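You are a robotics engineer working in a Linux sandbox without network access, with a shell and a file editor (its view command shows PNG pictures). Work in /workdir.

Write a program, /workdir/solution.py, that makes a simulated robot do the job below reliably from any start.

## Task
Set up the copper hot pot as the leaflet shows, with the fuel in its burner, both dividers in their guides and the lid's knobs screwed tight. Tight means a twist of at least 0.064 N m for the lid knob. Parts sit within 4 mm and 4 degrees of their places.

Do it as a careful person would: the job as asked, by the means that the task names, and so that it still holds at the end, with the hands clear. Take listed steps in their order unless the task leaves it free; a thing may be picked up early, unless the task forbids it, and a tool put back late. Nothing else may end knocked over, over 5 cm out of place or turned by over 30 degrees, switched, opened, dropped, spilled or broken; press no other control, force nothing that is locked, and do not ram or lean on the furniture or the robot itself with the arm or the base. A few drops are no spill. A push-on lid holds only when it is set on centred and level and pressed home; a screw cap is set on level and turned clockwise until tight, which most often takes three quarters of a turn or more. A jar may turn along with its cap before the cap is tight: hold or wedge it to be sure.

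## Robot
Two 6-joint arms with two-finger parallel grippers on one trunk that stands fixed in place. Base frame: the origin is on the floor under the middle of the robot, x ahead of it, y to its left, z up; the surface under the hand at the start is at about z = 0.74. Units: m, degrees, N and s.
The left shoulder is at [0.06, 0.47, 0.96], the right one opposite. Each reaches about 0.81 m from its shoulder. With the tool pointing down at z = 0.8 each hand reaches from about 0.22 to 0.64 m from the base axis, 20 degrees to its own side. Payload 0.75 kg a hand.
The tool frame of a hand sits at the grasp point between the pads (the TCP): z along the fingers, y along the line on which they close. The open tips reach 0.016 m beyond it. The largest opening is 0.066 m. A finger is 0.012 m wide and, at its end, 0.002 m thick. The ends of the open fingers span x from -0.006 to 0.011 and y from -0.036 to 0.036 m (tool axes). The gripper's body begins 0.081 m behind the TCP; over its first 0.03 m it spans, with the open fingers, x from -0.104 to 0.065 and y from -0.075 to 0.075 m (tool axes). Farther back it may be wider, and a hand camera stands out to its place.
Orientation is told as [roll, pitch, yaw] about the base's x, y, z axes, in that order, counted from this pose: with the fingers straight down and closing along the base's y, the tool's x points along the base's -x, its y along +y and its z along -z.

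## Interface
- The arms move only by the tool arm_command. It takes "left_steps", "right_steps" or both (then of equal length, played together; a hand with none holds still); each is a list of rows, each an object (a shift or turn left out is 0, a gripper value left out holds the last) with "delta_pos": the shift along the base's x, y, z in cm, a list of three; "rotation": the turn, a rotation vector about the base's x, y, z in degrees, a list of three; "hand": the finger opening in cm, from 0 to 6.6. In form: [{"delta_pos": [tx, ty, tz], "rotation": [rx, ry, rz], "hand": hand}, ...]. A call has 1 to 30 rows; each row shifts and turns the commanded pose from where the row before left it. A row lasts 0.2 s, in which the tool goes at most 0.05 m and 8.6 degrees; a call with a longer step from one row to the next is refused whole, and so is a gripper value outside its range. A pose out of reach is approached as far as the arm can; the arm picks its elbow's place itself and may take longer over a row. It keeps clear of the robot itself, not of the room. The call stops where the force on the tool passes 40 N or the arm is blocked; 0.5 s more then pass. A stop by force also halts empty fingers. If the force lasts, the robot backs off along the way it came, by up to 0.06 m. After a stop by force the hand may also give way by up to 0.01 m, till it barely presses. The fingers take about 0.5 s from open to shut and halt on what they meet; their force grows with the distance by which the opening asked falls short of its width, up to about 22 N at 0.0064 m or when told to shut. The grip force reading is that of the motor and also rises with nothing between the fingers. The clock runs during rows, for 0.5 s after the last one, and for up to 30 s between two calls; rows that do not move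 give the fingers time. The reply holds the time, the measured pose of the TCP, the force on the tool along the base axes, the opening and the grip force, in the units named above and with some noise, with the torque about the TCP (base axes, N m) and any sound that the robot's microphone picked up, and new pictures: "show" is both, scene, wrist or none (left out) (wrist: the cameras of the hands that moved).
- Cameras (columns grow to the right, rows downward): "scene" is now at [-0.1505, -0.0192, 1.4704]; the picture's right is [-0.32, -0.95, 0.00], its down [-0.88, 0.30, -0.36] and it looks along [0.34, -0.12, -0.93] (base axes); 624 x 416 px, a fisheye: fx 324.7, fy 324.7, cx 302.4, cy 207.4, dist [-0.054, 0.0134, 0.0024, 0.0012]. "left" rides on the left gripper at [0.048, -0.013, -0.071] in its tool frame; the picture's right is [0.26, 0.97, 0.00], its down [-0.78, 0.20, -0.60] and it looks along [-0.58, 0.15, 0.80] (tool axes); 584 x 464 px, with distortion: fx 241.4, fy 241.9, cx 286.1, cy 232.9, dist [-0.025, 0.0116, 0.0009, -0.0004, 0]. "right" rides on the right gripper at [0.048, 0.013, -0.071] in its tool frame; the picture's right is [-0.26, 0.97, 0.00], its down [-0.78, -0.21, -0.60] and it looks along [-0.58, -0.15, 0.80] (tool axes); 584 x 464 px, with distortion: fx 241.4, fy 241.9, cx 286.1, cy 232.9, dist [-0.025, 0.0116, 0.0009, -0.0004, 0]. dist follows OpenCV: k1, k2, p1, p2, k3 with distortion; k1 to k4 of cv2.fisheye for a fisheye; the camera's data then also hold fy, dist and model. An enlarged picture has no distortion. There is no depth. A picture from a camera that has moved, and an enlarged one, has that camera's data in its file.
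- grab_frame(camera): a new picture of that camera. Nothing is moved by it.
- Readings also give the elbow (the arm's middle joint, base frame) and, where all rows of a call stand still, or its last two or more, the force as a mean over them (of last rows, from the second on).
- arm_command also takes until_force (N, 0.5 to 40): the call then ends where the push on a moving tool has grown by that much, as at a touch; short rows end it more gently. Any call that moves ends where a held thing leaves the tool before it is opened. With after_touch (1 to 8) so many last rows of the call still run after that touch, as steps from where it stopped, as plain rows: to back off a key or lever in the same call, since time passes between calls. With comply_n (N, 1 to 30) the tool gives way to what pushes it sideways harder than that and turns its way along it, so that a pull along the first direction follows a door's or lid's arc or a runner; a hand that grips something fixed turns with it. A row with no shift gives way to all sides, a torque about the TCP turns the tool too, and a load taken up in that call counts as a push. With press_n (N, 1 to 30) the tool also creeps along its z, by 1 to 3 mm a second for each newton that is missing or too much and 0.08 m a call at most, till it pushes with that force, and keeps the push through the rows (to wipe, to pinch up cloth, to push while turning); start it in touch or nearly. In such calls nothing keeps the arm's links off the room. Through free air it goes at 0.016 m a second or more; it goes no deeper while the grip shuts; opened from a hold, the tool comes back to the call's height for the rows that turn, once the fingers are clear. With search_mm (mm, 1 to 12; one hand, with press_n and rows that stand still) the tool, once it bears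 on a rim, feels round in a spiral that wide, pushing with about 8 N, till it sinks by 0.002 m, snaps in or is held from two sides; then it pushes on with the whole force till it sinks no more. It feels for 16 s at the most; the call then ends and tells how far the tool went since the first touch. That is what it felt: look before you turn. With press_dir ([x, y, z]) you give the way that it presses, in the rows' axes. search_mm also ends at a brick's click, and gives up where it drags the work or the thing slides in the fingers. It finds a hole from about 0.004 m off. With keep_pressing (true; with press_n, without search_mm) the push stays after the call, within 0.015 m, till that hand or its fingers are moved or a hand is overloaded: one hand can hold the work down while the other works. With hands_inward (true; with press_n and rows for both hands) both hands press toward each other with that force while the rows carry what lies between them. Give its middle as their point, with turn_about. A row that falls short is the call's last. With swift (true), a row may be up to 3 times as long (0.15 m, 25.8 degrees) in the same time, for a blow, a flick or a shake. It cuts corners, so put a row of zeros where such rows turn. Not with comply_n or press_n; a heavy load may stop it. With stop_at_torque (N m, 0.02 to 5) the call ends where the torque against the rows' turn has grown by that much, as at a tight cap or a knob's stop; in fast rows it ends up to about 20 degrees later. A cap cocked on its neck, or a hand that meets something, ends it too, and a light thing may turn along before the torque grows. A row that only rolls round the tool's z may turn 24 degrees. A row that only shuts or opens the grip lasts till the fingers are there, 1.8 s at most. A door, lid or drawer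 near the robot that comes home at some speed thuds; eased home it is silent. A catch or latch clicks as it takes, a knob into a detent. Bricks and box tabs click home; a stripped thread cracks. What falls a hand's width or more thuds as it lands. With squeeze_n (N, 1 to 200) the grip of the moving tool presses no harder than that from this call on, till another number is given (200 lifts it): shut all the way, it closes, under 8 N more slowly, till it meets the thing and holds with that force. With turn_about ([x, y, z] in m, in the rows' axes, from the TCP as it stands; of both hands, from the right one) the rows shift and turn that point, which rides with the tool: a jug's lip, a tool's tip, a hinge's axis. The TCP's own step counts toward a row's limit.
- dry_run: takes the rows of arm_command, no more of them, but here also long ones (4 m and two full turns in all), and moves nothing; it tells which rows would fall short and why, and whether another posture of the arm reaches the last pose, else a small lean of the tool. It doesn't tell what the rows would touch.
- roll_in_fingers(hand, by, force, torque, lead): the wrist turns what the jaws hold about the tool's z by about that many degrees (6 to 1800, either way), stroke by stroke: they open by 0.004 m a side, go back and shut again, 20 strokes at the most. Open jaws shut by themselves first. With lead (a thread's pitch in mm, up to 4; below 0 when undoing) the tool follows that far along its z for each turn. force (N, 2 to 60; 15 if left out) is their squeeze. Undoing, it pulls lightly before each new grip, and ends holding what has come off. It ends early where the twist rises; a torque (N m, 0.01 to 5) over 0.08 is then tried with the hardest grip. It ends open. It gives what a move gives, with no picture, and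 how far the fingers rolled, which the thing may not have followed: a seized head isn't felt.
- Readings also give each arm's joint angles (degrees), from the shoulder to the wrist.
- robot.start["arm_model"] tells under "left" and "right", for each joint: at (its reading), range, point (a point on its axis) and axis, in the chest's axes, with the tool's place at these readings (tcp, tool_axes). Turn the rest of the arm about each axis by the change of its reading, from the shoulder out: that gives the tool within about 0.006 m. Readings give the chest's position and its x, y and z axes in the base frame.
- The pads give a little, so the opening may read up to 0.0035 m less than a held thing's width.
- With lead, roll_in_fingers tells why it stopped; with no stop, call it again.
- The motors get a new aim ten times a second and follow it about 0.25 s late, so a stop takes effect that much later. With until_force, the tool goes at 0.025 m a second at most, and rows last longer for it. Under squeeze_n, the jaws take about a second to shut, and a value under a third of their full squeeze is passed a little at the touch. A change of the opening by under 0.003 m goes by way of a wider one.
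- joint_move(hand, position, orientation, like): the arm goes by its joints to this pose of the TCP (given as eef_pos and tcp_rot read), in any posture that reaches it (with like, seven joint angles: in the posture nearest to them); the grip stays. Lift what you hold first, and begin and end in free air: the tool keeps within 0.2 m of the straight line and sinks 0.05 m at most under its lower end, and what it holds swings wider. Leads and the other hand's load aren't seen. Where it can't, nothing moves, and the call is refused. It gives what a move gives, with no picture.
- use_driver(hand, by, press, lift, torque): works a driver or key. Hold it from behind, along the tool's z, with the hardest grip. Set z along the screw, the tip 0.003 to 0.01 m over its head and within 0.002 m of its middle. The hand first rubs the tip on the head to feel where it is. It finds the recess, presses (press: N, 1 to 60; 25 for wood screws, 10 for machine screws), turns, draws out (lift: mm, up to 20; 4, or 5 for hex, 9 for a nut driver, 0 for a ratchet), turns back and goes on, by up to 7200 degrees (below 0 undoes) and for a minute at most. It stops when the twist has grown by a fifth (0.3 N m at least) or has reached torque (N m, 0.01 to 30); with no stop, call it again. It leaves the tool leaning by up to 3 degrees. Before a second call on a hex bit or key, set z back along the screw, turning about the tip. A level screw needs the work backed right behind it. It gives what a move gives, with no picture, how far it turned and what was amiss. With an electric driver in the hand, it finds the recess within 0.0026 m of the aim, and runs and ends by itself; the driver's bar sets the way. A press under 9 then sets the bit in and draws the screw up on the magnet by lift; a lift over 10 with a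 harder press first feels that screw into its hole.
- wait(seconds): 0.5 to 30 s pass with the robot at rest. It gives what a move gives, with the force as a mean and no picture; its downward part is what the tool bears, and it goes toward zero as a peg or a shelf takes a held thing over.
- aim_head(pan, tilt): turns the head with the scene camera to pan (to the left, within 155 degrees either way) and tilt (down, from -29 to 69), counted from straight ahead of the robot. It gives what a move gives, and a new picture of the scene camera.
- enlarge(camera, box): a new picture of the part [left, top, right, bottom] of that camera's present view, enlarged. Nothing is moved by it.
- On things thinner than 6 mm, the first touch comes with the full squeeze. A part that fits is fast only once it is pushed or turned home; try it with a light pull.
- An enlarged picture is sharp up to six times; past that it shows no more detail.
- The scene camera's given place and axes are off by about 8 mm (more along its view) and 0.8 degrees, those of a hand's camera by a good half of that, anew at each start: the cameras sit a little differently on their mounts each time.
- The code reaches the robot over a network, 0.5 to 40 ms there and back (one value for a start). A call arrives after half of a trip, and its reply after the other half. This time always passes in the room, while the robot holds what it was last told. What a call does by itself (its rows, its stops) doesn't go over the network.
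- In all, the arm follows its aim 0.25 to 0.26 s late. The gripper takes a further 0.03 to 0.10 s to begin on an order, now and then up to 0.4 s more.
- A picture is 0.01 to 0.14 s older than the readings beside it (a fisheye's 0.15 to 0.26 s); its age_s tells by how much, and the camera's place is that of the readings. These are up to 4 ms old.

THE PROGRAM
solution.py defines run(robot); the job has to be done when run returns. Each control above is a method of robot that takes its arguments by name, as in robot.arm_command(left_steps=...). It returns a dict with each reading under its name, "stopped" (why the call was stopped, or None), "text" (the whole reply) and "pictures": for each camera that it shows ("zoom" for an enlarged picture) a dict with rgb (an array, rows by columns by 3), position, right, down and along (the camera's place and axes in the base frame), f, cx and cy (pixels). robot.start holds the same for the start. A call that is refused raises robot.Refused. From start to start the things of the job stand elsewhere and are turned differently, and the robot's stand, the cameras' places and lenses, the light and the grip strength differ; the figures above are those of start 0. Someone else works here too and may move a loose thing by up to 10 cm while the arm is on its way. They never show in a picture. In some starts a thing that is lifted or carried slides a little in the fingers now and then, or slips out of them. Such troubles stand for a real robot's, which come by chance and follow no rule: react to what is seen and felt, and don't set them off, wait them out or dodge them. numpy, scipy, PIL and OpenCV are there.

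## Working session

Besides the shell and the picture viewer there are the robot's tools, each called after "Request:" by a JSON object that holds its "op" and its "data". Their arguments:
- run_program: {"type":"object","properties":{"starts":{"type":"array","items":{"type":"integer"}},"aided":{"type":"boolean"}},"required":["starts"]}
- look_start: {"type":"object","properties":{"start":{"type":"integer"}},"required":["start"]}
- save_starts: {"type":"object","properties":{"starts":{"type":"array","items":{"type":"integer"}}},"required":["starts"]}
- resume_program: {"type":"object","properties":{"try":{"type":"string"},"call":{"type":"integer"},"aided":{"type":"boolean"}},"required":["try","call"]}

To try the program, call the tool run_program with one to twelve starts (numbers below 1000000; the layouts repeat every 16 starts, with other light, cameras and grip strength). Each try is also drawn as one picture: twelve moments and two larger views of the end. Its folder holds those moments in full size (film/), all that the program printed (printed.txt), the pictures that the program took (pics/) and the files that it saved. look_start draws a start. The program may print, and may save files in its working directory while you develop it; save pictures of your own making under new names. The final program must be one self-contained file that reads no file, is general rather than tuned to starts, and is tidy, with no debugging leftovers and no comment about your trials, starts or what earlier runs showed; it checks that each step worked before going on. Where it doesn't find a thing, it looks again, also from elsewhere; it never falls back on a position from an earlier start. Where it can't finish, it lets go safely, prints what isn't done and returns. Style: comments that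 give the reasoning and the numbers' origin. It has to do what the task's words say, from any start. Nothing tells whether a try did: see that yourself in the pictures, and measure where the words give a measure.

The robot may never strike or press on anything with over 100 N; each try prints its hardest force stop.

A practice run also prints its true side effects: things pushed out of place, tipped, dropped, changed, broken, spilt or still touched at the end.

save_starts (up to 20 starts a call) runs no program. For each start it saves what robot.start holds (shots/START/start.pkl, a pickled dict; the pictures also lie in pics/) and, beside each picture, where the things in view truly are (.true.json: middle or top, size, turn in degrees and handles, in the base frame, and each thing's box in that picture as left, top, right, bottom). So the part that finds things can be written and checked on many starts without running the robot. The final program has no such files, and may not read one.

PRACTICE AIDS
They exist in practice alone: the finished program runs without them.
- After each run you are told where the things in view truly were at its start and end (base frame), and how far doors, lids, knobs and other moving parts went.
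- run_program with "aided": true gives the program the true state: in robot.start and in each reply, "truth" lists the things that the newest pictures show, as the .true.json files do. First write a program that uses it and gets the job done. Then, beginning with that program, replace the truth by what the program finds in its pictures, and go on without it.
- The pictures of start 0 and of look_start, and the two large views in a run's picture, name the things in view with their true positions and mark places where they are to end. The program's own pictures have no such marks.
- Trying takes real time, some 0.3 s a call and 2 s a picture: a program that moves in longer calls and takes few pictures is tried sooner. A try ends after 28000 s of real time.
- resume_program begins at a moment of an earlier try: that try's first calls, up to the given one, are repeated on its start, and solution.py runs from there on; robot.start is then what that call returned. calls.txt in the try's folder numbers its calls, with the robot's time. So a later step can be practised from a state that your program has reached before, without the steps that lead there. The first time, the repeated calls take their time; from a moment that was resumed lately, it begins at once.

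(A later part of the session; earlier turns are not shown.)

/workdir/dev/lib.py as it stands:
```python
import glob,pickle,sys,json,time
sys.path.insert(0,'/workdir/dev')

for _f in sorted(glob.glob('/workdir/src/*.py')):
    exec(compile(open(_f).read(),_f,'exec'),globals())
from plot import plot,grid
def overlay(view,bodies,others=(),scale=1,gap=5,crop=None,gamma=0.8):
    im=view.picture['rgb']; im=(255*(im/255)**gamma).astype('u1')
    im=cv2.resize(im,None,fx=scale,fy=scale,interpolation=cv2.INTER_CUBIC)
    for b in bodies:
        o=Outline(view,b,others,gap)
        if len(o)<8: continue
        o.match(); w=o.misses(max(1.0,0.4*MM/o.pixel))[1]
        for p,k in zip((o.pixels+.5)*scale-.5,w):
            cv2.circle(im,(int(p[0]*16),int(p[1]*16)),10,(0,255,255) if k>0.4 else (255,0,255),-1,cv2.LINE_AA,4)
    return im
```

```bash
cd /workdir; cat src/60_planning.py src/25_parts.py
```

```text
# ---------------------------------------------------------------- planning

EASY = 3.0       # the effort of a move that needs no second thought


class Relief:
    """The heights of some bodies as seen from above, grown by each of four margins."""

    CELL = 1.5 * MM
    MARGINS = np.array([1, 3, 6, 11])    # in cells
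    CORNER, SHAPE = np.array([0.0, -0.9]), np.array([660, 1200])

    def __init__(self, bodies):
        heights = np.full(self.SHAPE, TABLE, np.float32)
        for body in bodies:
            points = apply(body.T, body.kind.fine_skin)
            np.maximum.at(heights.ravel(), self.cells(points), points[:, 2].astype(np.float32))
        discs = [cv2.getStructuringElement(cv2.MORPH_ELLIPSE, (2 * m + 1, 2 * m + 1)) for m in self.MARGINS]
        self.grown = np.stack([cv2.dilate(heights, disc).ravel() for disc in discs], 1)

    def cells(self, points):
        index = np.clip(((points[:, :2] - self.CORNER) / self.CELL).astype(int), 0, self.SHAPE - 1)
        return index[:, 0] * self.SHAPE[1] + index[:, 1]

    def lifts(self, points):
        """How far the points have to rise to keep each margin."""
        return (self.grown[self.cells(points)] - points[:, 2:]).max(0) + self.MARGINS * self.CELL

    def is_clear_round(self, points):
        """Whether points that rest on flat ground have 9 mm of room on all sides."""
        return self.lifts(points)[2] < 11 * MM


def arm_skin(arm, T):
    """Points on the hand, without its fingers, and under the forearm."""
    return np.vstack([apply(T, HAND_SKIN), apply(arm.limb_poses(T)[1], FOREARM_SKIN)])


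class Grasp:
    """A way to hold a part: the tool's pose T in the part's frame, and the opening `width` that holds it."""

    def __init__(self, T, width):
        self.T, self.width, self.opening = T, width, min(width + 13 * MM, WIDE_OPEN)

    def turned(self, turn):
        return Grasp(turn @ self.T, self.width)


def grasps(kind):
    """The ways to hold a standing part, but for turns about its axis."""
    sides = TURNS[::12] if kind.grip[1] else TURNS[:1]    # a wall is pinched with either finger inside
    return [Grasp(pose(kind.grip + [x * MM, 0, TIP_HALF_WIDTH * abs(np.sin(tilt * DEG))]) @ side
                  @ tool_pose(0, 0, tilt * DEG), kind.width)
            for tilt in (0, 10, 20, 30, 40, 50, 60, -10, -20) if abs(tilt) <= kind.lean
            for x in ((0, -7, 7) if kind is DIVIDER else (0,)) for side in sides]


def side_grasps(kind):
    """The ways to hold a fallen part: from all round, with the tips 4 mm past its widest place.
    A flat divider is taken by either pair of its edges, with the tips' lower corners just over them."""
    (height, width), tilts = kind.girth, np.arange(-180, 180, 10) * DEG
    frames = [(pose(height * UP) @ TURNS[6], width)]
    tips = {tilt: 4 * MM * np.array([np.sin(tilt), 0, -np.cos(tilt)]) for tilt in tilts}
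    if kind is DIVIDER:
        frames.append((pose(kind.middle, rot_y(90 * DEG)) @ TURNS[6], kind.height - MM))
        tips = {tilt: [-np.sign(tilt) * (TIP_HALF_WIDTH * abs(np.cos(tilt)) + 1.5 * MM), 0, 0]
                for tilt in tilts if abs(np.sin(tilt)) > 0.6}
    return [Grasp(frame @ tool_pose(tips[tilt], 0, tilt), width) for frame, width in frames for tilt in tips]


def effort(arm, relief, kind, T, grasp, give=0.0):
    """The price of holding a part at T, and of getting there from above: for a joint near its
    limit, for leaning fingers, a close shave or a blocked view. It is infinite where it cannot be done."""
    tool = T @ grasp.T
    lean = np.arccos(np.clip(-tool[2, 2], -1, 1))
    price = np.inf if lean > 63 * DEG or abs(tool[2, 1]) > 0.3 else arm.strain(tool, give)
    if price == np.inf:
        return price
    fingers = relief.lifts(apply(tool, finger_skin(round(grasp.opening / MM))))
    body = relief.lifts(arm_skin(arm, tool))
    price += np.array([np.inf, 1.2, 0.3, 0])[fingers > 0].sum() + np.array([np.inf, 4, 1.2, 0.3])[body > 0].sum()
    if price < np.inf:
        price += 2.5 * (relief.lifts(apply(tool, np.linspace(TIP, arm.mount[:3, 3], 12)[2:]))[0] > 0)
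        rise = max(fingers[-1], body[-1], relief.lifts(apply(T, kind.skin))[-1])
        price += 0.7 * arm.strain(shifted(tool, rise * UP), 0.7 * GIVE + give)
    off_middle = abs((apply(grasp.T, TIP) - kind.middle) @ np.cross(grasp.T[:3, 1], UP))
    return price + (lean / (35 * DEG)) ** 2 + (tool[2, 1] / 0.2) ** 2 + off_middle / (30 * MM)


Move = collections.namedtuple("Move", "price arm grasp goal")


def cheapest(*moves):
    return min(moves, key=lambda move: move.price)


class Planner:
    """Weighs the ways to carry one part."""

    def __init__(self, arms, part, ways):
        self.arms, self.part, self.ways = arms, part, ways

    def efforts(self, relief, T):
        """The effort for each arm, each way to hold the part at T, and each turn of that about its axis.
        After a failure they are shaken up, so that another way gets its turn."""
        kind, failures = self.part.kind, self.part.failures
        prices = np.array([[[effort(arm, relief, kind, T @ turn, way) for turn in TURNS]
                            for way in self.ways] for arm in self.arms])
        return prices + failures * np.random.default_rng(failures).random(prices.shape) / 2

    def best(self, picks, targets):
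        """The easiest move with one grasp, from the efforts of picking and a list of goals with those of placing."""
        move = Move(np.inf, None, None, None)
        for goal, places in targets:
            total = picks + np.min([np.roll(places, turn, 2) for turn in range(0, 24, 1 if goal.free else 12)], 0)
            if self.part.kind is DIVIDER:
                total[..., np.arange(24) % 12 > 0] = np.inf
            arm, way, turn = np.unravel_index(total.argmin(), total.shape)
            move = cheapest(move, Move(total.min(), self.arms[arm], self.ways[way].turned(TURNS[turn]), goal))
        return move


def viewpoint(arms, table, part, higher=0.0):
    """An arm, and a pose from which its camera sees a part well, from another side than the head's
    and without hiding it from that. Each failure brings another choice."""
    relief, options, chance = Relief(table.obstacles()), [], np.random.default_rng(part.failures)
    points = apply(part.T, part.kind.skin[::len(part.kind.skin) // 30])
    near = [body for body in table.obstacles(but=part) if length(body.at - part.at) < 0.25]
    sight = unit((part.at - table.head.at) * [1, 1, 0])
    for arm, yaw, tilt, (back, up) in itertools.product(arms, range(-120, 121, 20), (5, 25, 45), ((90, 30), (50, 70))):
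        heading = rot_z(yaw * DEG)[:, 0]
        tips = part.centre - (back * MM + 0.7 * part.kind.radius) * heading + (up * MM + higher) * UP
        T = tool_pose(tips, yaw * DEG, tilt * DEG)
        rise = max(relief.lifts(np.vstack([apply(T, finger_skin(66)), arm_skin(arm, T)]))[-1] + 20 * MM, 0)
        T = shifted(T, rise * UP)
        camera = T @ arm.mount
        aside = np.arccos(unit(apply(inverse(camera), part.centre))[2])
        price = arm.strain(T) + rise / 0.06 + abs(heading @ sight) + (aside / (30 * DEG)) ** 4 + 1.5 * arm.is_resting
        price += part.failures * chance.random() / 2
        at_ease = 32 * DEG < arm.backward(T)[2] < 125 * DEG    # neither stretched nor folded up
        if at_ease and price < min((option[0] for option in options), default=np.inf):
            hand = Body(T, finger_blocks(66) + HAND_BLOCKS, arm.hand.middle, arm.hand.span)
            forearm = Body(arm.limb_poses(T)[1], [LIMB_BLOCK], span=0.4)
            hidden = sum(np.any([body.hides(points, eye) for body in bodies], 0).mean()
                         for eye, bodies in ((camera[:3, 3], near + [hand]), (table.head.at, [hand, forearm])))
            options.append((price + 3 * hidden, arm, T))
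    if not options:
        raise OutOfReach(f"the {part.kind.name} is out of reach")
    return min(options, key=lambda option: option[0])[1:]


def route(arm, table, goal, opening):
    """Poses that lead the hand over everything to `goal`, or to above it.

    The wrist swings about the shoulder, and what is held stays level. It is carried no higher
    than needed, and round things rather than over them, so that a slip does little harm.
    """
    def polar(T):
        wrist = arm.wrist(T)
        swing, heading = np.arctan2(wrist[1], wrist[0]), np.arctan2(-T[0, 1], T[1, 1])
        roll = -arm.backward(T)[5]
        return (np.array([swing, length(wrist[:2]), wrist[2], roll + wrapped(heading - swing - roll)]),
                pose(0, rot_z(-heading) @ T[:3, :3]))

    (first, first_lean), (last, last_lean) = polar(arm.hand.T), polar(goal)
    change = twist_between(first_lean, last_lean)
    relief, own = Relief(table.obstacles(but=arm.held)), finger_skin(round(opening / MM))
    if arm.held:
        own = np.vstack([own, apply(arm.hold, arm.held.kind.skin)])
    step, spare, slope = (14 * MM, 4 * MM, 1.5) if arm.held else (25 * MM, 20 * MM, 0.8)
    routes = []
    for bow in (0, -0.05, 0.05, -0.1, 0.1, -0.16):
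        way = length((last - first) * [max(first[1], last[1]) + 0.05, 1, 0, 0.13]) + 0.2 * length(change)
        count = int((way + abs(bow)) / step) + 2
        poses, needs = [], []
        for share in np.linspace(0, 1, count):
            swing, reach, height, roll = first + share * (last - first)
            wrist = arm.shoulder + rot_z(swing) @ [reach + bow * np.sin(np.pi * share), 0, height]
            T = pose(wrist, rot_z(swing + roll)) @ nudged(first_lean, share * change) @ pose(arm.links[2] * UP)
            poses.append(T)
            needs.append(T[2, 3] + spare + relief.lifts(np.vstack([apply(T, own), arm_skin(arm, T)]))[-1])
        needs[0], needs[-1] = max(needs[0], poses[0][2, 3]), max(needs[-1], goal[2, 3])
        apart = np.abs(np.arange(count) - np.arange(count)[:, None])
        heights = (np.array(needs) - slope * step * (apart - 1).clip(0)).max(1)    # the arm cuts corners
        poses = [shifted(T, (z - T[2, 3]) * UP) for T, z in zip(poses, heights)]
        price = sum(T[2, 3] - TABLE + 0.05 + (arm.strain(T, GIVE) == np.inf)
                    + 0.5 * bool(arm.held and table.into_table(T[:3, 3]) < 0.04) for T in poses)
        routes.append((price, poses))
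    return min(routes, key=lambda entry: entry[0])[1]


# ---------------------------------------------------------------- the things of the job
# Shapes in mm, measured from close-up pictures; z counts from each part's foot.

TABLE = 0.74            # the map is laid so that the table top has this height
TRAY_FLOOR = 5 * MM
WIDE_OPEN = 66 * MM
TIGHT = 0.064           # N m, as the task asks


class Kind:
    """A sort of part.

    grip: where the fingertips go, closing along the part's y; width: the opening that holds it;
    girth: the height and the opening at which it is held across its widest place, once it has fallen over;
    seat: its foot's place on the part `on`; depth: how far it slides in to get there;
    play: how far off it may be and still slide in, by the chamfers;
    drop: how far over its seat it is let go, where the fingers cannot follow it;
    lean: how far the fingers may lean from its axis, in degrees;
    is_round: turning it about its axis changes nothing; weight: in N, where the arm feels it.
    """

    def __init__(self, name, colour, solids, grip=(0, 0, 0), width=0, girth=(), on=None, seat=(0, 0, 0),
                 depth=0, play=4, drop=0, lean=60, is_round=True, weight=0.0):
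        self.name, self.colour, self.solids, self.on = name, colour, solids, on
        self.grip, self.width, self.girth = np.array(grip) * MM, width * MM, [size * MM for size in girth]
        self.seat, self.depth, self.play, self.drop = np.array(seat) * MM, depth * MM, play * MM, drop * MM
        self.lean, self.is_round, self.weight = lean, is_round, weight
        self.skin = np.vstack([solid.skin(9 * MM) for solid in solids])
        self.height, self.radius = self.skin[:, 2].max(), length(self.skin[:, :2]).max()
        self.middle = self.height / 2 * UP
        self.span = length(self.skin - self.middle).max() + 3 * MM

    def fine_skin(self):
        return np.vstack([solid.skin(2 * MM) for solid in self.solids])


def pot_fittings():
    """Both handles, and the ribs that guide the dividers."""
    for s in (-1, 1):
        yield Rod((97.4 * s, -10, 44), (97.4 * s, 10, 44), 2.35)
        yield block(11, 48.5, (26 * s, 32.5 * s, -5, 5))
        yield block(11, 48.5, (70.5 * s, 77 * s, -5, 5))
        for t in (-1, 1):
            yield Rod((81 * s, 17 * t, 44), (91 * s, 17 * t, 44), 2.35)
            yield Rod((26.5 * s, 4 * t, 49.9), (32 * s, 4 * t, 49.9), 1.0)
            yield Rod((71 * s, 4 * t, 49.9), (76.5 * s, 4 * t, 49.9), 1.0)


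BASE = Kind("base", "brass", [Lathe(
    (0, 0), (80, 0), (80, 6, "o"), (60.5, 6, "o"), (60.5, 14, "^"), (59, 14), (56, 11), (56, 6, "o"),
    (31.5, 6, "o"), (31.5, 14, "^"), (30, 14), (27, 11), (27, 6, "o"), (0, 6))],
    grip=(0, 58.2, 7), width=3.5, weight=9.0)
CUP = Kind("burner cup", "steel", [Lathe(
    (0, 0), (24.5, 0), (26, 1.5, "o|"), (26, 28, "o"), (23.3, 28, "o"), (22.5, 27), (22.5, 5, "o"), (0, 5))],
    grip=(0, 0, 16), width=51, girth=(14, 51), on=BASE, seat=(0, 0, 6), depth=8)
FUEL = Kind("fuel tablet", "pink", [Lathe(
    (0, 0), (18.5, 0), (20, 1.5, "o|"), (20, 18.5, "o"), (18.5, 20, "o"), (0, 20))],
    grip=(0, 0, 13), width=38.5, girth=(10, 38.5), on=CUP, seat=(0, 0, 4), depth=24, play=3, drop=14)
RING = Kind("flame ring", "steel", [Lathe(
    (28.5, 0), (30, 0, "o|"), (30, 10, "o"), (16.5, 10, "o|"), (16.5, 22, "^"), (13, 22, "o"), (13, 7, "o"),
    (27, 7, "o"), (27, 1.5))],
    grip=(0, 0, 13.5), width=32, girth=(5, 59), on=CUP, seat=(0, 0, 21), depth=7, play=2.5)
STAND = Kind("pot stand", "brass", [Lathe((52, 0, "o"), (55, 0, "o|"), (55, 66, "o"), (52.2, 66, "o"))],
             grip=(0, 53.5, 47), width=2.6, on=BASE, seat=(0, 0, 6), depth=8, lean=10, weight=1.0)
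POT = Kind("pot", "copper", [Lathe(
    (46, 0), (48, 0), (51, 3), (51, 7), (69, 7, "o"), (75, 12, "o"), (80.1, 20.1, "o|"), (80.1, 55.5),
    (81.4, 57.2, "o"), (80.3, 58.6, "o"), (77.1, 58.3, "o"), (77.1, 19.5), (70.8, 11, "o"), (26, 11, "o|"),
    (26, 68.3, "|"), (21, 103), (24.6, 104), (24.6, 106.5, "o"), (21, 106.5, "|"), (21, 116.5),
    (19.7, 118.5, "o"), (17.9, 118.5, "o"), (23, 68), (23, 7), (46, 7)), *pot_fittings()],
    grip=(0, 0, 95), width=48.5, on=STAND, seat=(0, 0, 59), depth=7, lean=20, is_round=False, weight=5.0)
DIVIDER = Kind("divider", "steel", [Prism(*(
    [(-16.5, y, 0), (16.5, y, 0), (24.4, y, 9), (24.4, y, 39.6), (-24.4, y, 39.6), (-24.4, y, 9)]
    for y in (-1.75, 1.75)), shows="first second")],
    grip=(0, 0, 27), width=3, girth=(26, 47.5), on=POT, seat=(51.5, 0, 11), depth=37, play=1.6, is_round=False)
LID = Kind("lid", "copper", [Lathe(
    (71, 0), (74, 0, "o"), (76, 2), (76, 6), (82, 6), (82, 8.3, "o"), (73, 16.1, "o"), (30, 16.1, "o|"),
    (30, 30, "o"), (27, 30, "o"), (27, 14.8, "o"), (29, 13), (71, 13))]
    + [Lathe((0, 16), (2.5, 16.5, "|"), (2.5, 24, "o"), (1.8, 26), (0, 27), y=y) for y in (-56.7, 56.7)],
    grip=(0, 0, 19.5), width=59.5, on=POT, seat=(0, 0, 52), depth=6, play=2.5, is_round=False, weight=2.3)
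KNOB = Kind("lid knob", "brown", [Lathe(
    (2.6, 0, "o"), (8.9, 0, "c|"), (8.9, 11, "|"), (12.2, 14.2, "c|"), (12.2, 24, "c|"), (10, 26.3, "c"),
    (0, 26.3), (0, 12), (2.6, 12))],
    grip=(0, 0, 15), width=23.5, girth=(19, 23.5), on=LID, seat=(0, 56.7, 16), depth=11, play=2)
PIPE = Kind("chimney pipe", "copper", [Lathe(
    (23.5, 0), (25, 0, "o|"), (25, 50, "o"), (22.6, 50, "o"), (22, 49), (22, 1.5))],
    grip=(0, 0, 32), width=49, girth=(25, 49), on=POT, seat=(0, 0, 106.5), depth=12)
CAP = Kind("chimney cap", "brass", [Lathe(
    (0, 0), (19, 0, "o"), (21, 2, "|"), (21, 7), (26, 7), (26, 9.5, "o"), (7, 13.5, "o|"), (7, 26, "o"),
    (5, 28), (0, 28))],
    grip=(0, 0, 16.5), width=12.5, girth=(8, 51), on=PIPE, seat=(0, 0, 43), depth=7)
LEAFLET_ORDER = (BASE, CUP, FUEL, RING, STAND, POT, DIVIDER, DIVIDER, LID, KNOB, KNOB, PIPE, CAP)


def tray_rim():
    for s in (-1, 1):
        yield block(0, 11, (163 * s, 167 * s, -154, 154))
        yield block(0, 11, (-167, 167, 150 * s, 154 * s))
        yield Rod((167.7 * s, -145, 11.5), (167.7 * s, 145, 11.5))
        yield Rod((-158, 154.7 * s, 11.5), (158, 154.7 * s, 11.5))


TRAY_HALF = np.array([168, 155]) * MM
TRAY = Kind("tray", "green", [block(0, 4.5, (-166, 166, -153, 153)), *tray_rim()], is_round=False)
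RACK = Kind("divider rack", "wood", [block(0, 12, (-45, 45, -35, 35), shows="second")], is_round=False)
RACK_SLOTS = [pose([x * MM, 0, 0], rot_z(90 * DEG)) for x in (-28, 28)]
LEAFLET = Kind("leaflet", "paper", [
    block(0, 265, (0, 193, -209, 209), (187, 193, -209, 209)), Rod((-1, -210, 3), (-1, 210, 3)),
    Rod((-1, -210, 3), (92, -210, 134)), Rod((-1, 210, 3), (92, 210, 134))], is_round=False)


class Part(Body):
    def __init__(self, kind, T):
        super().__init__(T, kind.solids, kind.middle, kind.span)
        self.kind = kind
        self.anchor = T         # where it was last measured with care; later fits start from this
        self.seated = False     # it is in its place in the hot pot
        self.threaded = False   # a knob has been turned on its stud
        self.tight = False      # and is screwed down
        self.doubtful = False   # it needs a close look
        self.lost = False       # it needs a search
        self.steps = self.failures = 0

    @property
    def done(self):
        return self.seated and (self.tight or self.kind is not KNOB)

    def put(self, T):
        self.T = self.anchor = T


PLATE = Part(Kind("front of the plate that the arms stand on", "black", [block(0, 30, (-88, 0, -620, 620))]),
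             pose([0.178, 0, 0.805]))
```

```bash
cd /workdir; for r in 024 026 027 029; do echo == $r; grep -h "slipped" runs/${r}_start*/printed.txt runs/${r}_start*/log.txt 2>/dev/null | sed 's/.*Trouble//' | sort | uniq -c; done; cat dev/slips.py; sed -n 1,200p dev/harness.py
```

```text
== 024
== 026
== 027
== 029
"""practice: the whole job, with parts let go at random points of their routes"""
import harness as H
from harness import *
ODDS={DIVIDER:.35,KNOB:.3,CAP:.7,RING:.35,FUEL:.3,PIPE:.5,CUP:.15,STAND:.15,POT:.1,LID:.2,BASE:0}
def run(robot):
    rng=np.random.default_rng(int(robot.start['left_eef_pos'][0]*1e5+robot.start['right_eef_pos'][0]*1e7)); done=set(); go=Hands.go
    def slipping(s,arm,goal,opening=None):
        p=arm.held
        if p and p.kind not in done and robot.start['t']==0 and rng.random()<ODDS[p.kind]:
            done.add(p.kind); poses=route(arm,s.table,goal,arm.opening); k=rng.uniform(.1,1)
            arm.glide(*poses[:int(k*len(poses))+1],step=26*MM); at=p.at; arm.held=None
            try: arm.grip(min(arm.grasp.width+9*MM,WIDE_OPEN)); H.R.wait(seconds=1); arm.grip(0)
            finally: arm.held=p
            H.R.grab_frame(camera='scene'); t=true_of(p); L('SLIP',nm(p),'%.2f'%k,f1(at)); L('LIES',t and (t['centre'],t['tilt'])); print('SLIP',nm(p),'@%d'%H.R.n,t and (t['centre'],t['tilt']))
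            raise Trouble('slip')
        go(s,arm,goal,opening)
    Hands.go=slipping
    import lib,builtins
    lib.print=lambda *a:None if a[0]=='Trouble: slip.' else builtins.print(*[x[:70] for x in a])
    H.verdict=lambda:''
    H.run(robot)
"""dev wrapper: logging, overlays, state snapshots for resume"""
import os
os.environ['OMP_NUM_THREADS']='1'
import lib, traceback
from lib import *
from PIL import Image
cv2.setNumThreads(1)
KN={'base':BASE,'cup':CUP,'tablet':FUEL,'ring':RING,'stand':STAND,'pot':POT,'divider':DIVIDER,'lid':LID,'pipe':PIPE,'cap':CAP,'knob':KNOB}
def nm(p): return p.kind.name.split()[-1] if p else '-'
def f1(v,u=MM): return '['+' '.join('%.1f'%x for x in np.asarray(v)/u)+']'
class Spy:
    replay=0
    def __init__(s,r): s.r=r; s.start=r.start; s.Refused=r.Refused; s.n=0; s.truth=None; s.t=r.start['t']; s.log=open('log.txt','w',buffering=1); s.t0=time.time()
    def __getattr__(s,k):
        f=getattr(s.r,k)
        def g(**kw):
            rep=f(**kw); s.n+=1; s.t=rep.get('t',s.t)
            for p in list((rep.get('pictures') or {}).values())[:1]: pickle.dump(dict(p,rgb=cv2.imencode('.png',p['rgb'],[16,1])[1]),open('shot_%04d.pkl'%s.n,'wb'))
            if rep.get('truth'): s.truth=rep['truth']
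            snd=[l for l in rep['text'].split('\n') if 'sound' in l.lower() or 'heard' in l.lower()]
            if snd or rep.get('stopped'): L('   !!',snd,rep.get('stopped'))
            return rep
        return g
R=None
def L(*a): print('%d'%R.n,*a,file=R.log)
SHARED={k:v for k,v in vars(lib).items() if isinstance(v,Kind) or v is PLATE}
class P(pickle.Pickler):
    def persistent_id(s,o): return 'R' if o is R else 'big' if isinstance(o,np.ndarray) and o.size>200000 else next((k for k,v in SHARED.items() if v is o),None) if isinstance(o,(Kind,Part)) else None
class U(pickle.Unpickler):
    def persistent_load(s,k): return R if k=='R' else SHARED.get(k)
def mend(T):
    for a in T.arms:
        if not hasattr(a,'limbs'): a.wall=T.edge[:,0,1].max(); a.limbs=[Body(X,[LIMB_BLOCK],(0,0,-0.15),0.21) for X in a.limb_poses(a.hand.T)]
    for p in T.parts: p.__dict__.setdefault('threaded',p.tight)
    for a in T.arms: a.__dict__.setdefault('unknown',np.linalg.inv(np.eye(30)+sum(s[3].T@s[3] for s in a.sightings)))
def load_state(f):
    n,job=U(open(f,'rb')).load()
    for p in job.table.parts: p.solids=p.kind.solids
    mend(job.table)
    return n,job
def snapshot(job):
    rep=R.wait(seconds=0.5); P(open('state_%04d_%.1f.pkl'%(R.n,rep['t']),'wb')).dump((R.n,job))
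def true_of(p):
    c=[t for t in R.truth or [] if KN.get(t['name'].split()[-1]) is p.kind]
    return min(c,key=lambda t:length(np.array(t['centre'])-p.centre)) if c else None
def wrap(cls,name,before=None,after=None):
    if not hasattr(cls,name): return
    f=getattr(cls,name)
    def g(self,*a,**k):
        c=before(self,*a,**k) if before else None; out=None
        try: out=f(self,*a,**k); return out
        finally:
            if after: after(c,out,self,*a,**k)
    setattr(cls,name,g)
VIEWS=[]
_vi=View.__init__
def vi(s,*a): _vi(s,*a); VIEWS.append(s); del VIEWS[:-2]
View.__init__=vi
def look_b(T,arm,target=None,with_head=False,doubtful=None,**k): VIEWS.clear(); P(open('pre_%04d.pkl'%(R.n+1+with_head),'wb')).dump((T,arm,target,with_head,doubtful,k)); return arm.hand.T@pose(TIP),arm.hold,target.T if target else None
def look_a(c,out,T,arm,target=None,with_head=False,doubtful=None,**k):
    views=list(VIEWS); d=twist_between(c[0],arm.hand.T@pose(TIP)); s='   look hand%s %.1fd'%(f1(d[:3]),length(d[3:])/DEG)
    M=lambda p:'/'.join('%.2f'%Outline(v,p,T.screens).match() for v in views)
    if target: s+=' | %s m%s d%s'%(nm(target),M(target),f1(target.at-c[2][:3,3]))
    p=arm.held or (doubtful and target)
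    if p:
        s+=' | %s m%s tilt%.1f'%(nm(p),M(p),tilt_of(p.T)/DEG)
        if arm.held: d=twist_between(c[1],arm.hold); s+=' dh%s %.1fd'%(f1(d[:3]),length(d[3:])/DEG)
        if target and target is not p:
            s+=' rel%s'%f1(p.centre-target.centre); a,b=true_of(p),true_of(target)
            if a and b: s+=' err%s tt%s'%(f1(p.centre-target.centre-np.array(a['centre'])+b['centre']),a['tilt'])
    L(s)
    if not R.replay:
        pickle.dump(R.truth,open('truth_%04d.pkl'%R.n,'wb')); return
    near=[b for b in T.known if length(b.at-arm.hand.at)<.25]
    ims=[overlay(v,near,T.screens) for v in views]
    if ims:
        h=max(i.shape[0] for i in ims); Image.fromarray(np.hstack([np.pad(i,((0,h-i.shape[0]),(0,0),(0,0))) for i in ims])).save('look_%04d.jpg'%R.n,quality=88)
wrap(Table,'look',look_b,look_a)
def settle_a(c,out,arm,T,*a,point=TIP,**k):
    d=twist_between(T@pose(point),arm.hand.T@pose(point))
    if R.n>c or not out: L('   settle',out,R.n-c,f1(d[:3]),'%.1fd'%(length(d[3:])/DEG))
wrap(Arm,'settle',lambda *a,**k:R.n,settle_a)
wrap(Arm,'jump',lambda a,q:(a.aim+a.sag(a.q)-a.q,a.q),lambda c,o,a,q:R.n>2 and L('   jump: lag',f1(c[0],DEG),'moved',f1(a.q-c[1],DEG),a.aim_is_exact))
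wrap(Arm,'grip',None,lambda c,o,arm,op,*a,**k:k.get('rows')==1 or L('   grip %.1f -> %.1f'%(op/MM,arm.opening/MM)))
wrap(Arm,'play',lambda arm,*a,**k:(arm.q,arm.aim),lambda c,o,arm,aims,*a,**k:pickle.dump(dict(n=R.n,side=arm.side,q0=c[0],aim0=c[1],aims=np.array(aims),q=arm.q,load=arm.load,held=nm(arm.held),force=arm.reply[arm.side+'_contact_force'],torque=arm.reply[arm.side+'_torque']),open('trace.pkl','ab')))
def desc(T): return '%d/%d'%(round(np.arctan2(-T[0,1],T[1,1])/DEG),round(np.arcsin(-T[2,0])/DEG))
wrap(Hands,'reach_round',lambda H,arm,part,grasp,*a,**k:L('  take',arm.side,nm(part),f1(part.at),desc(part.T@grasp.T),'tilt%.0f'%(tilt_of(part.T)/DEG)))
wrap(Hands,'lower',lambda H,arm,goal,*a,**k:L('  lower',nm(arm.held),'on',nm(goal.parent),round(goal.depth/MM),f1(goal.T[:3,3]),'tilt%.0f'%(tilt_of(goal.T)/DEG)))
def check_a(c,o,J,p,*_):
    s='  check %s at%s tilt%.1f lost=%d seated=%d'%(nm(p),f1(p.at),tilt_of(p.T)/DEG,p.lost,p.seated); t=true_of(p)
    if p.kind.on and not J.table.part(p.kind.on).lost: s+=' rel%s'%f1(apply(inverse(J.table.part(p.kind.on).T),p.at)-p.kind.seat*[0,0,1])
    L(s,t and (t['centre'],t['tilt']))
wrap(Job,'check',None,check_a)
def twist_a(c,o,J):
    a,b=true_of(J.table.part(LID)),true_of(J.table.part(POT)); L('  lid twist',o and round(o/DEG,1),a and b and (a['yaw'],b['yaw']))
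wrap(Job,'lid_twist',None,twist_a)
wrap(Job,'search',lambda J,p:(snapshot(J),L('SEARCH',nm(p),f1(p.at))))
wrap(Job,'clear_hands',lambda J:(snapshot(J),L('RECOVER')))
wrap(Table,'update',lambda T:R.n,lambda c,o,T:R.n>c+1 and L('  update',R.n-c,'doubtful:',[nm(p) for p in T.parts if p.doubtful]))
wrap(Table,'whereabouts',lambda *a:time.process_time(),lambda c,o,T,f,k,cells:L('  whereabouts',len(cells),[(f1(x[0][:3,3]),round(tilt_of(x[0])/DEG),len(x)) for x in o or []],'%.0fs'%(time.process_time()-c)))
wrap(Hands,'push_knob',lambda H,k,s:L('  push knob %.1f'%(yaw_of(s)/DEG)))
def verdict():
    tr=R.r.grab_frame(camera='scene').get('truth')
    if not tr: return ''
    G=lambda k:[t for t in tr if KN.get(t['name'].split()[-1]) is k]; bad=[]
    for k in dict.fromkeys(LEAFLET_ORDER[1:]):
        if not G(k.on) or len(G(k))<LEAFLET_ORDER.count(k): bad.append(k.name+' unseen'); continue
        u=G(k.on)[0]
        for t in G(k):
            d=rot_z(-u['yaw']*DEG)@(np.array(t['centre'])-u['centre']); d[2]=t['foot_top_z'][0]-u['foot_top_z'][0]; e=length(np.abs(d)-k.seat)/MM
            y=abs(wrapped(t['yaw']-u['yaw'],180)) if k in(LID,DIVIDER) else 0
            if e>3.2 or t['tilt']>3 or y>2: bad.append('%s %.1fmm tilt%d yaw%d'%(k.name,e,t['tilt'],y))
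    return 'VERDICT '+(str(bad) if bad else 'ok')
def step_b(J,part): snapshot(J); L('STEP',nm(part),'t=%.0f real=%.0f cpu=%.0f'%(R.t,time.time()-R.t0,time.process_time()))
wrap(Job,'step',step_b)
_ti=Trouble.__init__
def ti(s,*a): _ti(s,*a); R and L('TROUBLE',*a)
Trouble.__init__=ti
def begin(robot):
    global R
    R=Spy(robot)
    if robot.start['t']>0:
        f=sorted(glob.glob('/workdir/runs/*/state_*_%.1f.pkl'%robot.start['t']))[-1]; R.n,job=load_state(f); print('resumed',f); return R,job
    return R,None
def run(robot):
    R,job=begin(robot)
    try: print('left',[nm(p) for p in job.work()]) if job else lib.run(R)
    except Exception: print(traceback.format_exc()[-300:]); L(traceback.format_exc())
    import resource; s='%s calls %d real %.0f cpu %.0f mem %d'%(verdict(),R.n,time.time()-R.t0,time.process_time(),resource.getrusage(0).ru_maxrss/1024); print(s); L(s)
```

```bash
cd /workdir; ls runs/029_start300 | head -20; ls runs | tr '\n' ' '; grep -l "slip" runs/02[4679]_start*/*.txt; df -h /workdir | tail -1
```

```text
calls.txt
film
film.png
log.txt
pics
pre_0016.pkl
pre_0018.pkl
pre_0020.pkl
pre_0022.pkl
pre_0024.pkl
pre_0027.pkl
pre_0029.pkl
pre_0031.pkl
pre_0033.pkl
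pre_0035.pkl
pre_0039.pkl
pre_0041.pkl
pre_0045.pkl
pre_0055.pkl
pre_0057.pkl
002_start1 003_start0 004_start0 005_start0 005_start17 006_start0 006_start17 006_start2 007_start0 007_start5 008_start0 009_start0 009_start5 010_start5 011_start5 012_start5 013_start5 014_start5 015_start19 015_start22 015_start24 015_start26 015_start27 015_start28 015_start29 015_start30 016_start0 016_start5 017_start0 018_start0 019_start0 019_start2 019_start5 020_start0 020_start2 020_start5 021_start0 021_start2 021_start5 022_start0 023_start0 024_start33 024_start34 024_start35 024_start36 024_start37 024_start38 024_start39 024_start40 024_start41 024_start42 024_start43 024_start44 026_start45 026_start46 026_start47 026_start48 026_start49 026_start50 026_start51 026_start52 026_start53 026_start54 026_start55 026_start59 027_start200 027_start201 027_start202 027_start203 027_start204 027_start205 027_start206 027_start207 027_start208 027_start209 027_start210 027_start211 028_start0 028_start1 028_start10 028_start12 028_start14 028_start2 028_start4 028_start7 028_start8 028_start9 029_start203 029_start205 029_start206 029_start300 029_start301 029_start302 029_start303 029_start304 029_start305 029_start306 029_start307 029_start308 030_start309 030_start310 030_start311 030_start312 030_start313 030_start314 030_start315 030_start316 030_start317 030_start320 030_start322 030_start323 /dev/vda        252G   20G   62G  25% /
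```

```bash
cd /workdir; for s in 314 316; do echo == $s; awk '/SLIP divider/{f=1} f' runs/030_start$s/log.txt | cut -c1-170 | grep -v "settle\|jump" | head -60; done
```

```text
== 314
329 SLIP divider 0.18 [346.1 225.0 820.4]
329 LIES ([0.326, 0.228, 0.775], 27)
329 TROUBLE slip
330 RECOVER
332    grip 16.0 -> 16.0
336 SEARCH divider [346.1 225.0 820.4]
346   whereabouts 16 [('[299.4 166.2 767.1]', 84, 21), ('[337.6 240.7 744.9]', 1, 1)] 56s
349    look hand[-0.1 0.1 -0.5] 0.2d | divider m0.17/0.69 d[1.1 -0.2 1.0] | divider m0.17/0.69 tilt84.8
349   check divider at[300.4 166.0 768.1] tilt84.8 lost=1 seated=0 rel[97.1 56.6 -48.0] ([0.326, 0.228, 0.775], 27)
352    look hand[-0.2 -0.2 0.6] 0.1d | divider m0.27/0.25 d[-2.8 -1.8 7.1] | divider m0.27/0.25 tilt4.4
352   check divider at[334.8 238.9 752.0] tilt4.4 lost=1 seated=0 rel[175.2 35.7 -64.8] ([0.326, 0.228, 0.775], 27)
354    look hand[-0.3 -0.8 0.0] 0.3d
354   whereabouts 5 [('[315.6 210.8 806.2]', 115, 7), ('[402.2 197.8 797.3]', 134, 5)] 15s
357    look hand[1.0 1.4 -0.6] 0.2d | divider m0.92/0.13 d[-0.5 0.3 2.1] | divider m0.92/0.13 tilt115.9
357   check divider at[331.9 187.7 769.0] tilt92.6 lost=1 seated=0 rel[124.4 29.2 -47.4] ([0.326, 0.228, 0.775], 27)
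360    look hand[1.3 0.4 -0.1] 0.2d | divider m0.40/0.06 d[0.8 -1.7 -0.8] | divider m0.40/0.06 tilt142.5
360   check divider at[431.9 198.2 794.4] tilt149.8 lost=1 seated=0 rel[152.9 -66.6 -21.8] ([0.326, 0.228, 0.775], 27)
362    look hand[-0.9 0.4 0.9] 0.1d
362   whereabouts 2 [('[268.0 314.5 802.9]', 147, 18)] 7s
366    look hand[0.1 -0.0 0.5] 0.2d | divider m0.19/0.06 d[0.7 1.4 0.1] | divider m0.19/0.06 tilt150.4
366   check divider at[267.8 272.0 786.6] tilt154.7 lost=1 seated=0 rel[194.7 108.6 -29.5] ([0.279, 0.244, 0.765], 0)
369    look hand[-0.8 -0.0 0.4] 0.2d
369   whereabouts 1 [] 5s
369   whereabouts 34 [('[451.3 156.9 785.5]', 111, 22)] 116s
372    look hand[-0.1 -0.2 -0.4] 0.2d | divider m0.11/0.83 d[0.4 -0.7 2.2] | divider m0.11/0.83 tilt111.7
372   check divider at[451.7 156.2 787.7] tilt111.7 lost=1 seated=0 rel[115.1 -94.1 -28.5] ([0.326, 0.228, 0.775], 27)
374    look hand[0.8 1.0 -1.2] 1.2d
374   whereabouts 2 [('[270.5 326.3 779.6]', 79, 17)] 7s
378    look hand[-0.4 0.3 0.5] 0.2d | divider m0.81/0.06 d[-0.1 0.2 -2.9] | divider m0.81/0.06 tilt80.5
378   check divider at[264.7 301.5 773.1] tilt37.3 lost=1 seated=0 rel[223.1 117.2 -43.1] ([0.279, 0.244, 0.765], 0)
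381    look hand[0.2 0.2 0.6] 0.1d
381   whereabouts 2 [('[436.1 216.2 817.6]', 134, 11), ('[489.7 184.3 773.3]', 54, 2), ('[346.4 253.9 743.4]', 4, 1)] 9s
384    look hand[0.0 -0.1 -0.2] 0.2d | divider m0.89/0.05 d[-2.0 -1.3 1.5] | divider m0.89/0.05 tilt136.0
384   check divider at[434.1 214.9 819.0] tilt136.0 lost=1 seated=0 rel[169.8 -66.2 2.6] ([0.326, 0.228, 0.775], 27)
387    look hand[-0.8 -0.7 -1.0] 0.2d | divider m0.25/0.03 d[-1.1 -1.1 -0.7] | divider m0.25/0.03 tilt55.1
387   check divider at[488.6 183.2 772.6] tilt55.1 lost=1 seated=0 rel[148.2 -124.9 -43.3] ([0.326, 0.228, 0.775], 27)
390    look hand[0.0 0.0 0.3] 0.2d | divider m0.31/0.29 d[-1.2 -2.5 -3.0] | divider m0.31/0.29 tilt3.5
390   check divider at[345.3 251.4 740.4] tilt3.5 lost=1 seated=0 rel[189.2 27.8 -76.5] ([0.326, 0.228, 0.775], 27)
392    look hand[0.4 -1.2 0.5] 0.3d
392   whereabouts 2 [] 7s
394    look hand[0.1 -0.0 0.3] 0.2d
394   whereabouts 3 [] 10s
397    look hand[-0.5 0.5 0.5] 0.2d
397   whereabouts 1 [('[264.0 401.5 781.6]', 147, 6), ('[253.0 453.2 743.5]', 29, 1)] 4s
400    look hand[0.1 -0.1 0.1] 0.0d | divider m0.47/0.10 d[3.8 -1.2 -0.3] | divider m0.47/0.10 tilt141.8
400   check divider at[266.3 436.1 765.9] tilt88.0 lost=1 seated=0 rel[355.6 140.8 -50.2] ([0.279, 0.244, 0.765], 0)
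403    look hand[-0.1 0.1 0.0] 0.0d | divider m0.25/0.13 d[1.0 2.0 -0.9] | divider m0.25/0.13 tilt31.9
403   check divider at[254.0 455.2 742.6] tilt31.9 lost=1 seated=0 rel[372.2 156.4 -73.5] ([0.279, 0.244, 0.765], 0)
403   whereabouts 70 [('[473.2 -80.7 769.4]', 52, 16), ('[337.6 240.8 744.8]', 1, 1), ('[545.3 -66.9 801.7]', 112, 1)] 222s
407    look hand[0.5 -1.0 1.1] 0.3d | divider m0.14/0.94 d[-4.4 -0.0 2.5] | divider m0.14/0.94 tilt61.2
407   check divider at[483.0 -80.8 771.6] tilt89.8 lost=0 seated=0 rel[-111.9 -168.4 -44.5] ([0.326, 0.228, 0.775], 27)
408 STEP divider t=806 real=2382 cpu=576
408   take right divider [483.0 -80.8 771.6] -90/-43 tilt90
411    look hand[0.1 0.1 -0.2] 0.2d | divider m0.55 d[14.5 -12.2 -0.0]
413    look hand[0.4 1.1 1.8] 0.7d | divider m0.46 d[4.8 -4.2 0.1]
418    !! [] stopped in row 9 (right hand): the force on the tool passed its limit at 40 N (the readings are from after the stop); the commanded pose is now the measured 
418 TROUBLE the right arm was stopped in row 9 (right hand): the force on the tool passed its limit at 40 N (the readings are from after the stop); the commanded pose is 
419 RECOVER
424    look hand[0.5 -0.0 0.9] 0.1d | divider m0.28/0.66 d[-14.9 15.5 2.6] | divider m0.28/0.66 tilt85.2
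424   check divider at[487.4 -81.7 774.3] tilt85.2 lost=1 seated=0 rel[-112.0 -173.0 -41.8] ([0.279, 0.244, 0.765], 0)
== 316
678 SLIP divider 0.26 [312.8 272.6 810.0]
678 LIES ([0.286, 0.278, 0.754], 96)
678 TROUBLE slip
679 RECOVER
681    grip 16.0 -> 16.0
685 SEARCH divider [312.8 272.6 810.0]
695   whereabouts 16 [('[349.2 268.4 752.1]', 26, 17), ('[406.2 268.7 759.8]', 40, 3)] 62s
698    look hand[0.8 0.2 -0.5] 0.2d | divider m0.20/0.57 d[2.9 2.1 -2.5] | divider m0.20/0.57 tilt20.6
698   check divider at[392.6 260.6 784.6] tilt163.4 lost=0 seated=0 rel[181.2 -48.4 -31.7] ([0.286, 0.278, 0.754], 96)
699 STEP divider t=1114 real=1831 cpu=247
699   take left divider [392.6 260.6 784.6] 94/-43 tilt163
701    look hand[-0.1 -0.3 -0.1] 0.2d | divider m0.27 d[-3.3 -1.7 0.0]
702 TROUBLE the divider is not where it was
703 RECOVER
707    look hand[0.3 -0.5 0.3] 0.3d | divider m0.27/0.61 d[1.9 1.6 -0.1] | divider m0.27/0.61 tilt163.5
707   check divider at[391.2 260.5 784.5] tilt163.5 lost=1 seated=0 rel[181.0 -47.1 -31.6] ([0.286, 0.278, 0.754], 96)
709 SEARCH divider [391.2 260.5 784.5]
720   whereabouts 16 [('[368.6 266.3 759.7]', 39, 19), ('[465.5 263.2 788.8]', 125, 2)] 59s
723    look hand[0.4 0.2 -0.1] 0.2d | divider m0.13/0.55 d[-1.0 -1.0 3.7] | divider m0.13/0.55 tilt42.7
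723   check divider at[346.8 260.8 786.4] tilt166.1 lost=0 seated=0 rel[171.6 -3.4 -29.7] ([0.286, 0.278, 0.754], 96)
724 STEP divider t=1178 real=2101 cpu=318
724   take left divider [346.8 260.8 786.4] 92/-37 tilt166
727    look hand[0.2 -1.1 -0.4] 0.1d | divider m0.22 d[-1.3 -0.4 0.0]
728 TROUBLE the divider is not where it was
729 RECOVER
733    look hand[0.4 0.1 -0.1] 0.1d | divider m0.29/0.56 d[0.0 -1.4 0.3] | divider m0.29/0.56 tilt161.6
733   check divider at[345.5 259.0 786.7] tilt161.6 lost=0 seated=0 rel[169.7 -2.6 -29.5] ([0.286, 0.278, 0.754], 96)
735 STEP divider t=1203 real=2126 cpu=321
735   take left divider [345.5 259.0 786.7] 90/-33 tilt162
738    look hand[-0.1 -0.9 -0.6] 0.2d | divider m0.40 d[-2.6 0.9 0.2]
740    look hand[0.5 -0.2 0.2] 0.2d | divider m0.37 d[-0.3 -0.3 -0.1]
743    look hand[-0.8 0.3 0.2] 0.1d | divider m0.31 d[1.4 -0.2 0.0]
751    grip 0.0 -> 0.0
752    grip 60.5 -> 60.9
752 TROUBLE the fingers missed the divider
753 RECOVER
757    look hand[0.3 0.5 -0.3] 0.2d | divider m0.31/0.56 d[0.7 1.1 -0.4] | divider m0.31/0.56 tilt167.1
757   check divider at[344.5 260.5 786.4] tilt167.1 lost=0 seated=0 rel[171.3 -1.3 -30.0] ([0.286, 0.277, 0.754], 96)
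759 STEP divider t=1246 real=2165 cpu=325
759   take left divider [344.5 260.5 786.4] 91/-37 tilt167
762    look hand[0.0 -0.4 -0.1] 0.1d | divider m0.22 d[-1.1 -0.3 -0.0]
763 TROUBLE the divider is not where it was
764 RECOVER
768    look hand[-0.2 0.1 0.0] 0.1d | divider m0.27/0.51 d[-3.3 -0.0 -0.1] | divider m0.27/0.51 tilt166.7
768   check divider at[340.1 260.2 786.2] tilt166.7 lost=1 seated=0 rel[170.1 2.7 -30.2] ([0.286, 0.277, 0.754], 96)
770 SEARCH divider [340.1 260.2 786.2]
781   whereabouts 16 [('[378.1 258.1 788.3]', 154, 18), ('[465.8 263.2 788.4]', 125, 2)] 52s
784    look hand[1.0 -0.5 0.2] 0.3d | divider m0.12/0.68 d[0.8 0.4 0.9] | divider m0.12/0.68 tilt156.2
784   check divider at[392.6 275.0 752.9] tilt18.0 lost=1 seated=0 rel[195.1 -45.2 -63.2] ([0.286, 0.277, 0.754], 96)
787    look hand[-0.2 0.1 0.1] 0.1d | divider m0.11/0.54 d[1.4 0.1 -0.9] | divider m0.11/0.54 tilt126.3
787   check divider at[439.4 268.3 772.1] tilt55.1 lost=1 seated=0 rel[198.7 -92.5 -43.8] ([0.286, 0.277, 0.754], 96)
789    look hand[-0.3 -0.2 -0.3] 0.2d
789   whereabouts 2 [('[289.7 341.7 743.3]', 3, 1), ('[351.5 347.4 745.1]', 1, 1), ('[371.7 161.6 748.4]', 56, 1)] 9s
792    look hand[0.1 -0.5 -0.0] 0.2d | divider m0.45/0.12 d[2.0 1.6 0.4] | divider m0.45/0.12 tilt6.3
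792   check divider at[291.6 343.3 743.7] tilt6.3 lost=1 seated=0 rel[241.1 66.3 -73.7] ([0.286, 0.277, 0.754], 96)
795    look hand[0.5 -0.1 -0.8] 0.3d | divider m0.44/0.31 d[1.3 -2.3 -4.9] | divider m0.44/0.31 tilt1.5
795   check divider at[352.8 345.0 740.2] tilt1.5 lost=1 seated=0 rel[255.0 8.4 -77.3] ([0.286, 0.277, 0.754], 96)
798    look hand[0.4 -0.1 -0.5] 0.2d | divider m0.16/0.00 d[4.2 1.8 -0.9] | divider m0.16/0.00 tilt49.2
798   check divider at[375.8 163.4 747.6] tilt49.2 lost=1 seated=0 rel[83.0 -52.1 -68.5] ([0.311, 0.145, 0.837], 0)
800    look hand[-0.5 0.0 0.2] 0.3d
```

```bash
cd /workdir; for f in runs/02[4679]_start*/printed.txt; do grep -H "Trouble" $f | cut -c1-150; done | grep -v "^runs/024" | sed 's/printed.txt//' | head -40; for f in runs/02[469]_start*/log.txt; do grep -B12 "TROUBLE.*\(left the\|lost\|no longer\)" $f | grep "take\|lower\|TROUBLE" | cut -c1-90 | tail -2; done
```

```text
runs/026_start49/:Trouble: the flame ring is not where it was.
runs/026_start51/:Trouble: the right arm was stopped in row 8 (right hand): the held thing left the tool; the commanded pose is now the mea
runs/026_start52/:Trouble: the lid knob does not go in.
runs/026_start52/:Trouble: the lid knob does not go in.
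runs/026_start52/:Trouble: the lid knob is not where it was.
runs/026_start52/:Trouble: the lid knob does not go in.
runs/026_start52/:Trouble: the lid knob does not go in.
runs/026_start52/:Trouble: the lid knob does not go in.
runs/026_start52/:Trouble: the lid knob does not go in.
runs/026_start52/:Trouble: the lid knob does not go in.
runs/026_start52/:Trouble: the lid knob does not go in.
runs/026_start53/:Trouble: the right arm was stopped in row 7 (right hand): the held thing left the tool; the commanded pose is now the mea
runs/026_start55/:Trouble: the right arm was stopped in row 10 (right hand): the held thing left the tool; the commanded pose is now the me
runs/026_start55/:Trouble: the left arm was stopped in row 8 (left hand): the held thing left the tool; the commanded pose is now the measu
runs/026_start59/:Trouble: the fingers do not get round the lid knob.
runs/027_start202/:Trouble: the chimney pipe is not where it was.
runs/027_start203/:Trouble: no hand can get the chimney cap to its place.
runs/027_start203/:Trouble: no hand can get the chimney cap to its place.
runs/027_start203/:Trouble: no hand can get the chimney cap to its place.
runs/027_start203/:Trouble: no hand can get the chimney cap to its place.
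runs/027_start203/:Trouble: no hand can get the chimney cap to its place.
runs/027_start203/:Trouble: no hand can get the chimney cap to its place.
runs/027_start203/:Trouble: no hand can get the chimney cap to its place.
runs/027_start203/:Trouble: no hand can get the chimney cap to its place.
runs/027_start203/:Trouble: no hand can get the chimney cap to its place.
runs/027_start204/:Trouble: the right arm was stopped in row 17 (right hand): the held thing left the tool; the commanded pose is now the m
runs/027_start205/:Trouble: the right arm was stopped in row 21 (right hand): the held thing left the tool; the commanded pose is now the m
runs/027_start205/:Trouble: the left arm was stopped in row 15 (left hand): the held thing left the tool; the commanded pose is now the mea
runs/027_start205/:Trouble: the left arm was stopped in row 16 (left hand): the held thing left the tool; the commanded pose is now the mea
runs/027_start205/:Trouble: the lid knob is not where it was.
runs/027_start205/:Trouble: no hand can get the lid knob to its place.
runs/027_start205/:Trouble: no hand can get the lid knob to its place.
runs/027_start205/:Trouble: no hand can get the lid knob to its place.
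runs/027_start205/:Trouble: no hand can get the lid knob to its place.
runs/027_start205/:Trouble: no hand can get the lid knob to its place.
runs/027_start205/:Trouble: no hand can get the lid knob to its place.
runs/027_start205/:Trouble: no hand can get the lid knob to its place.
runs/027_start205/:Trouble: no hand can get the lid knob to its place.
runs/027_start206/:Trouble: the lid knob is not where it was.
runs/027_start206/:Trouble: no hand can get the lid knob to its place.
705   lower lid on pot 6 [340.7 61.3 857.0]
706 TROUBLE the right arm was stopped in row 13 (right hand): the held thing left the tool
308   take right lid [487.6 -301.9 745.0] -59/-10
321 TROUBLE the right arm was stopped in row 8 (right hand): the held thing left the tool;
735   lower pipe on pot 12 [335.0 57.9 911.5]
736 TROUBLE the right arm was stopped in row 7 (right hand): the held thing left the tool;
846   take left pipe [470.9 270.7 744.8] 18/0
861 TROUBLE the left arm was stopped in row 8 (left hand): the held thing left the tool; t
850   lower pipe on pot 12 [374.4 82.5 911.7] tilt0
851 TROUBLE the left arm was stopped in row 15 (left hand): the held thing left the tool; 
344   lower lid on pot 6 [328.7 53.3 857.1] tilt0
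345 TROUBLE the right arm was stopped in row 12 (right hand): the held thing left the tool
```

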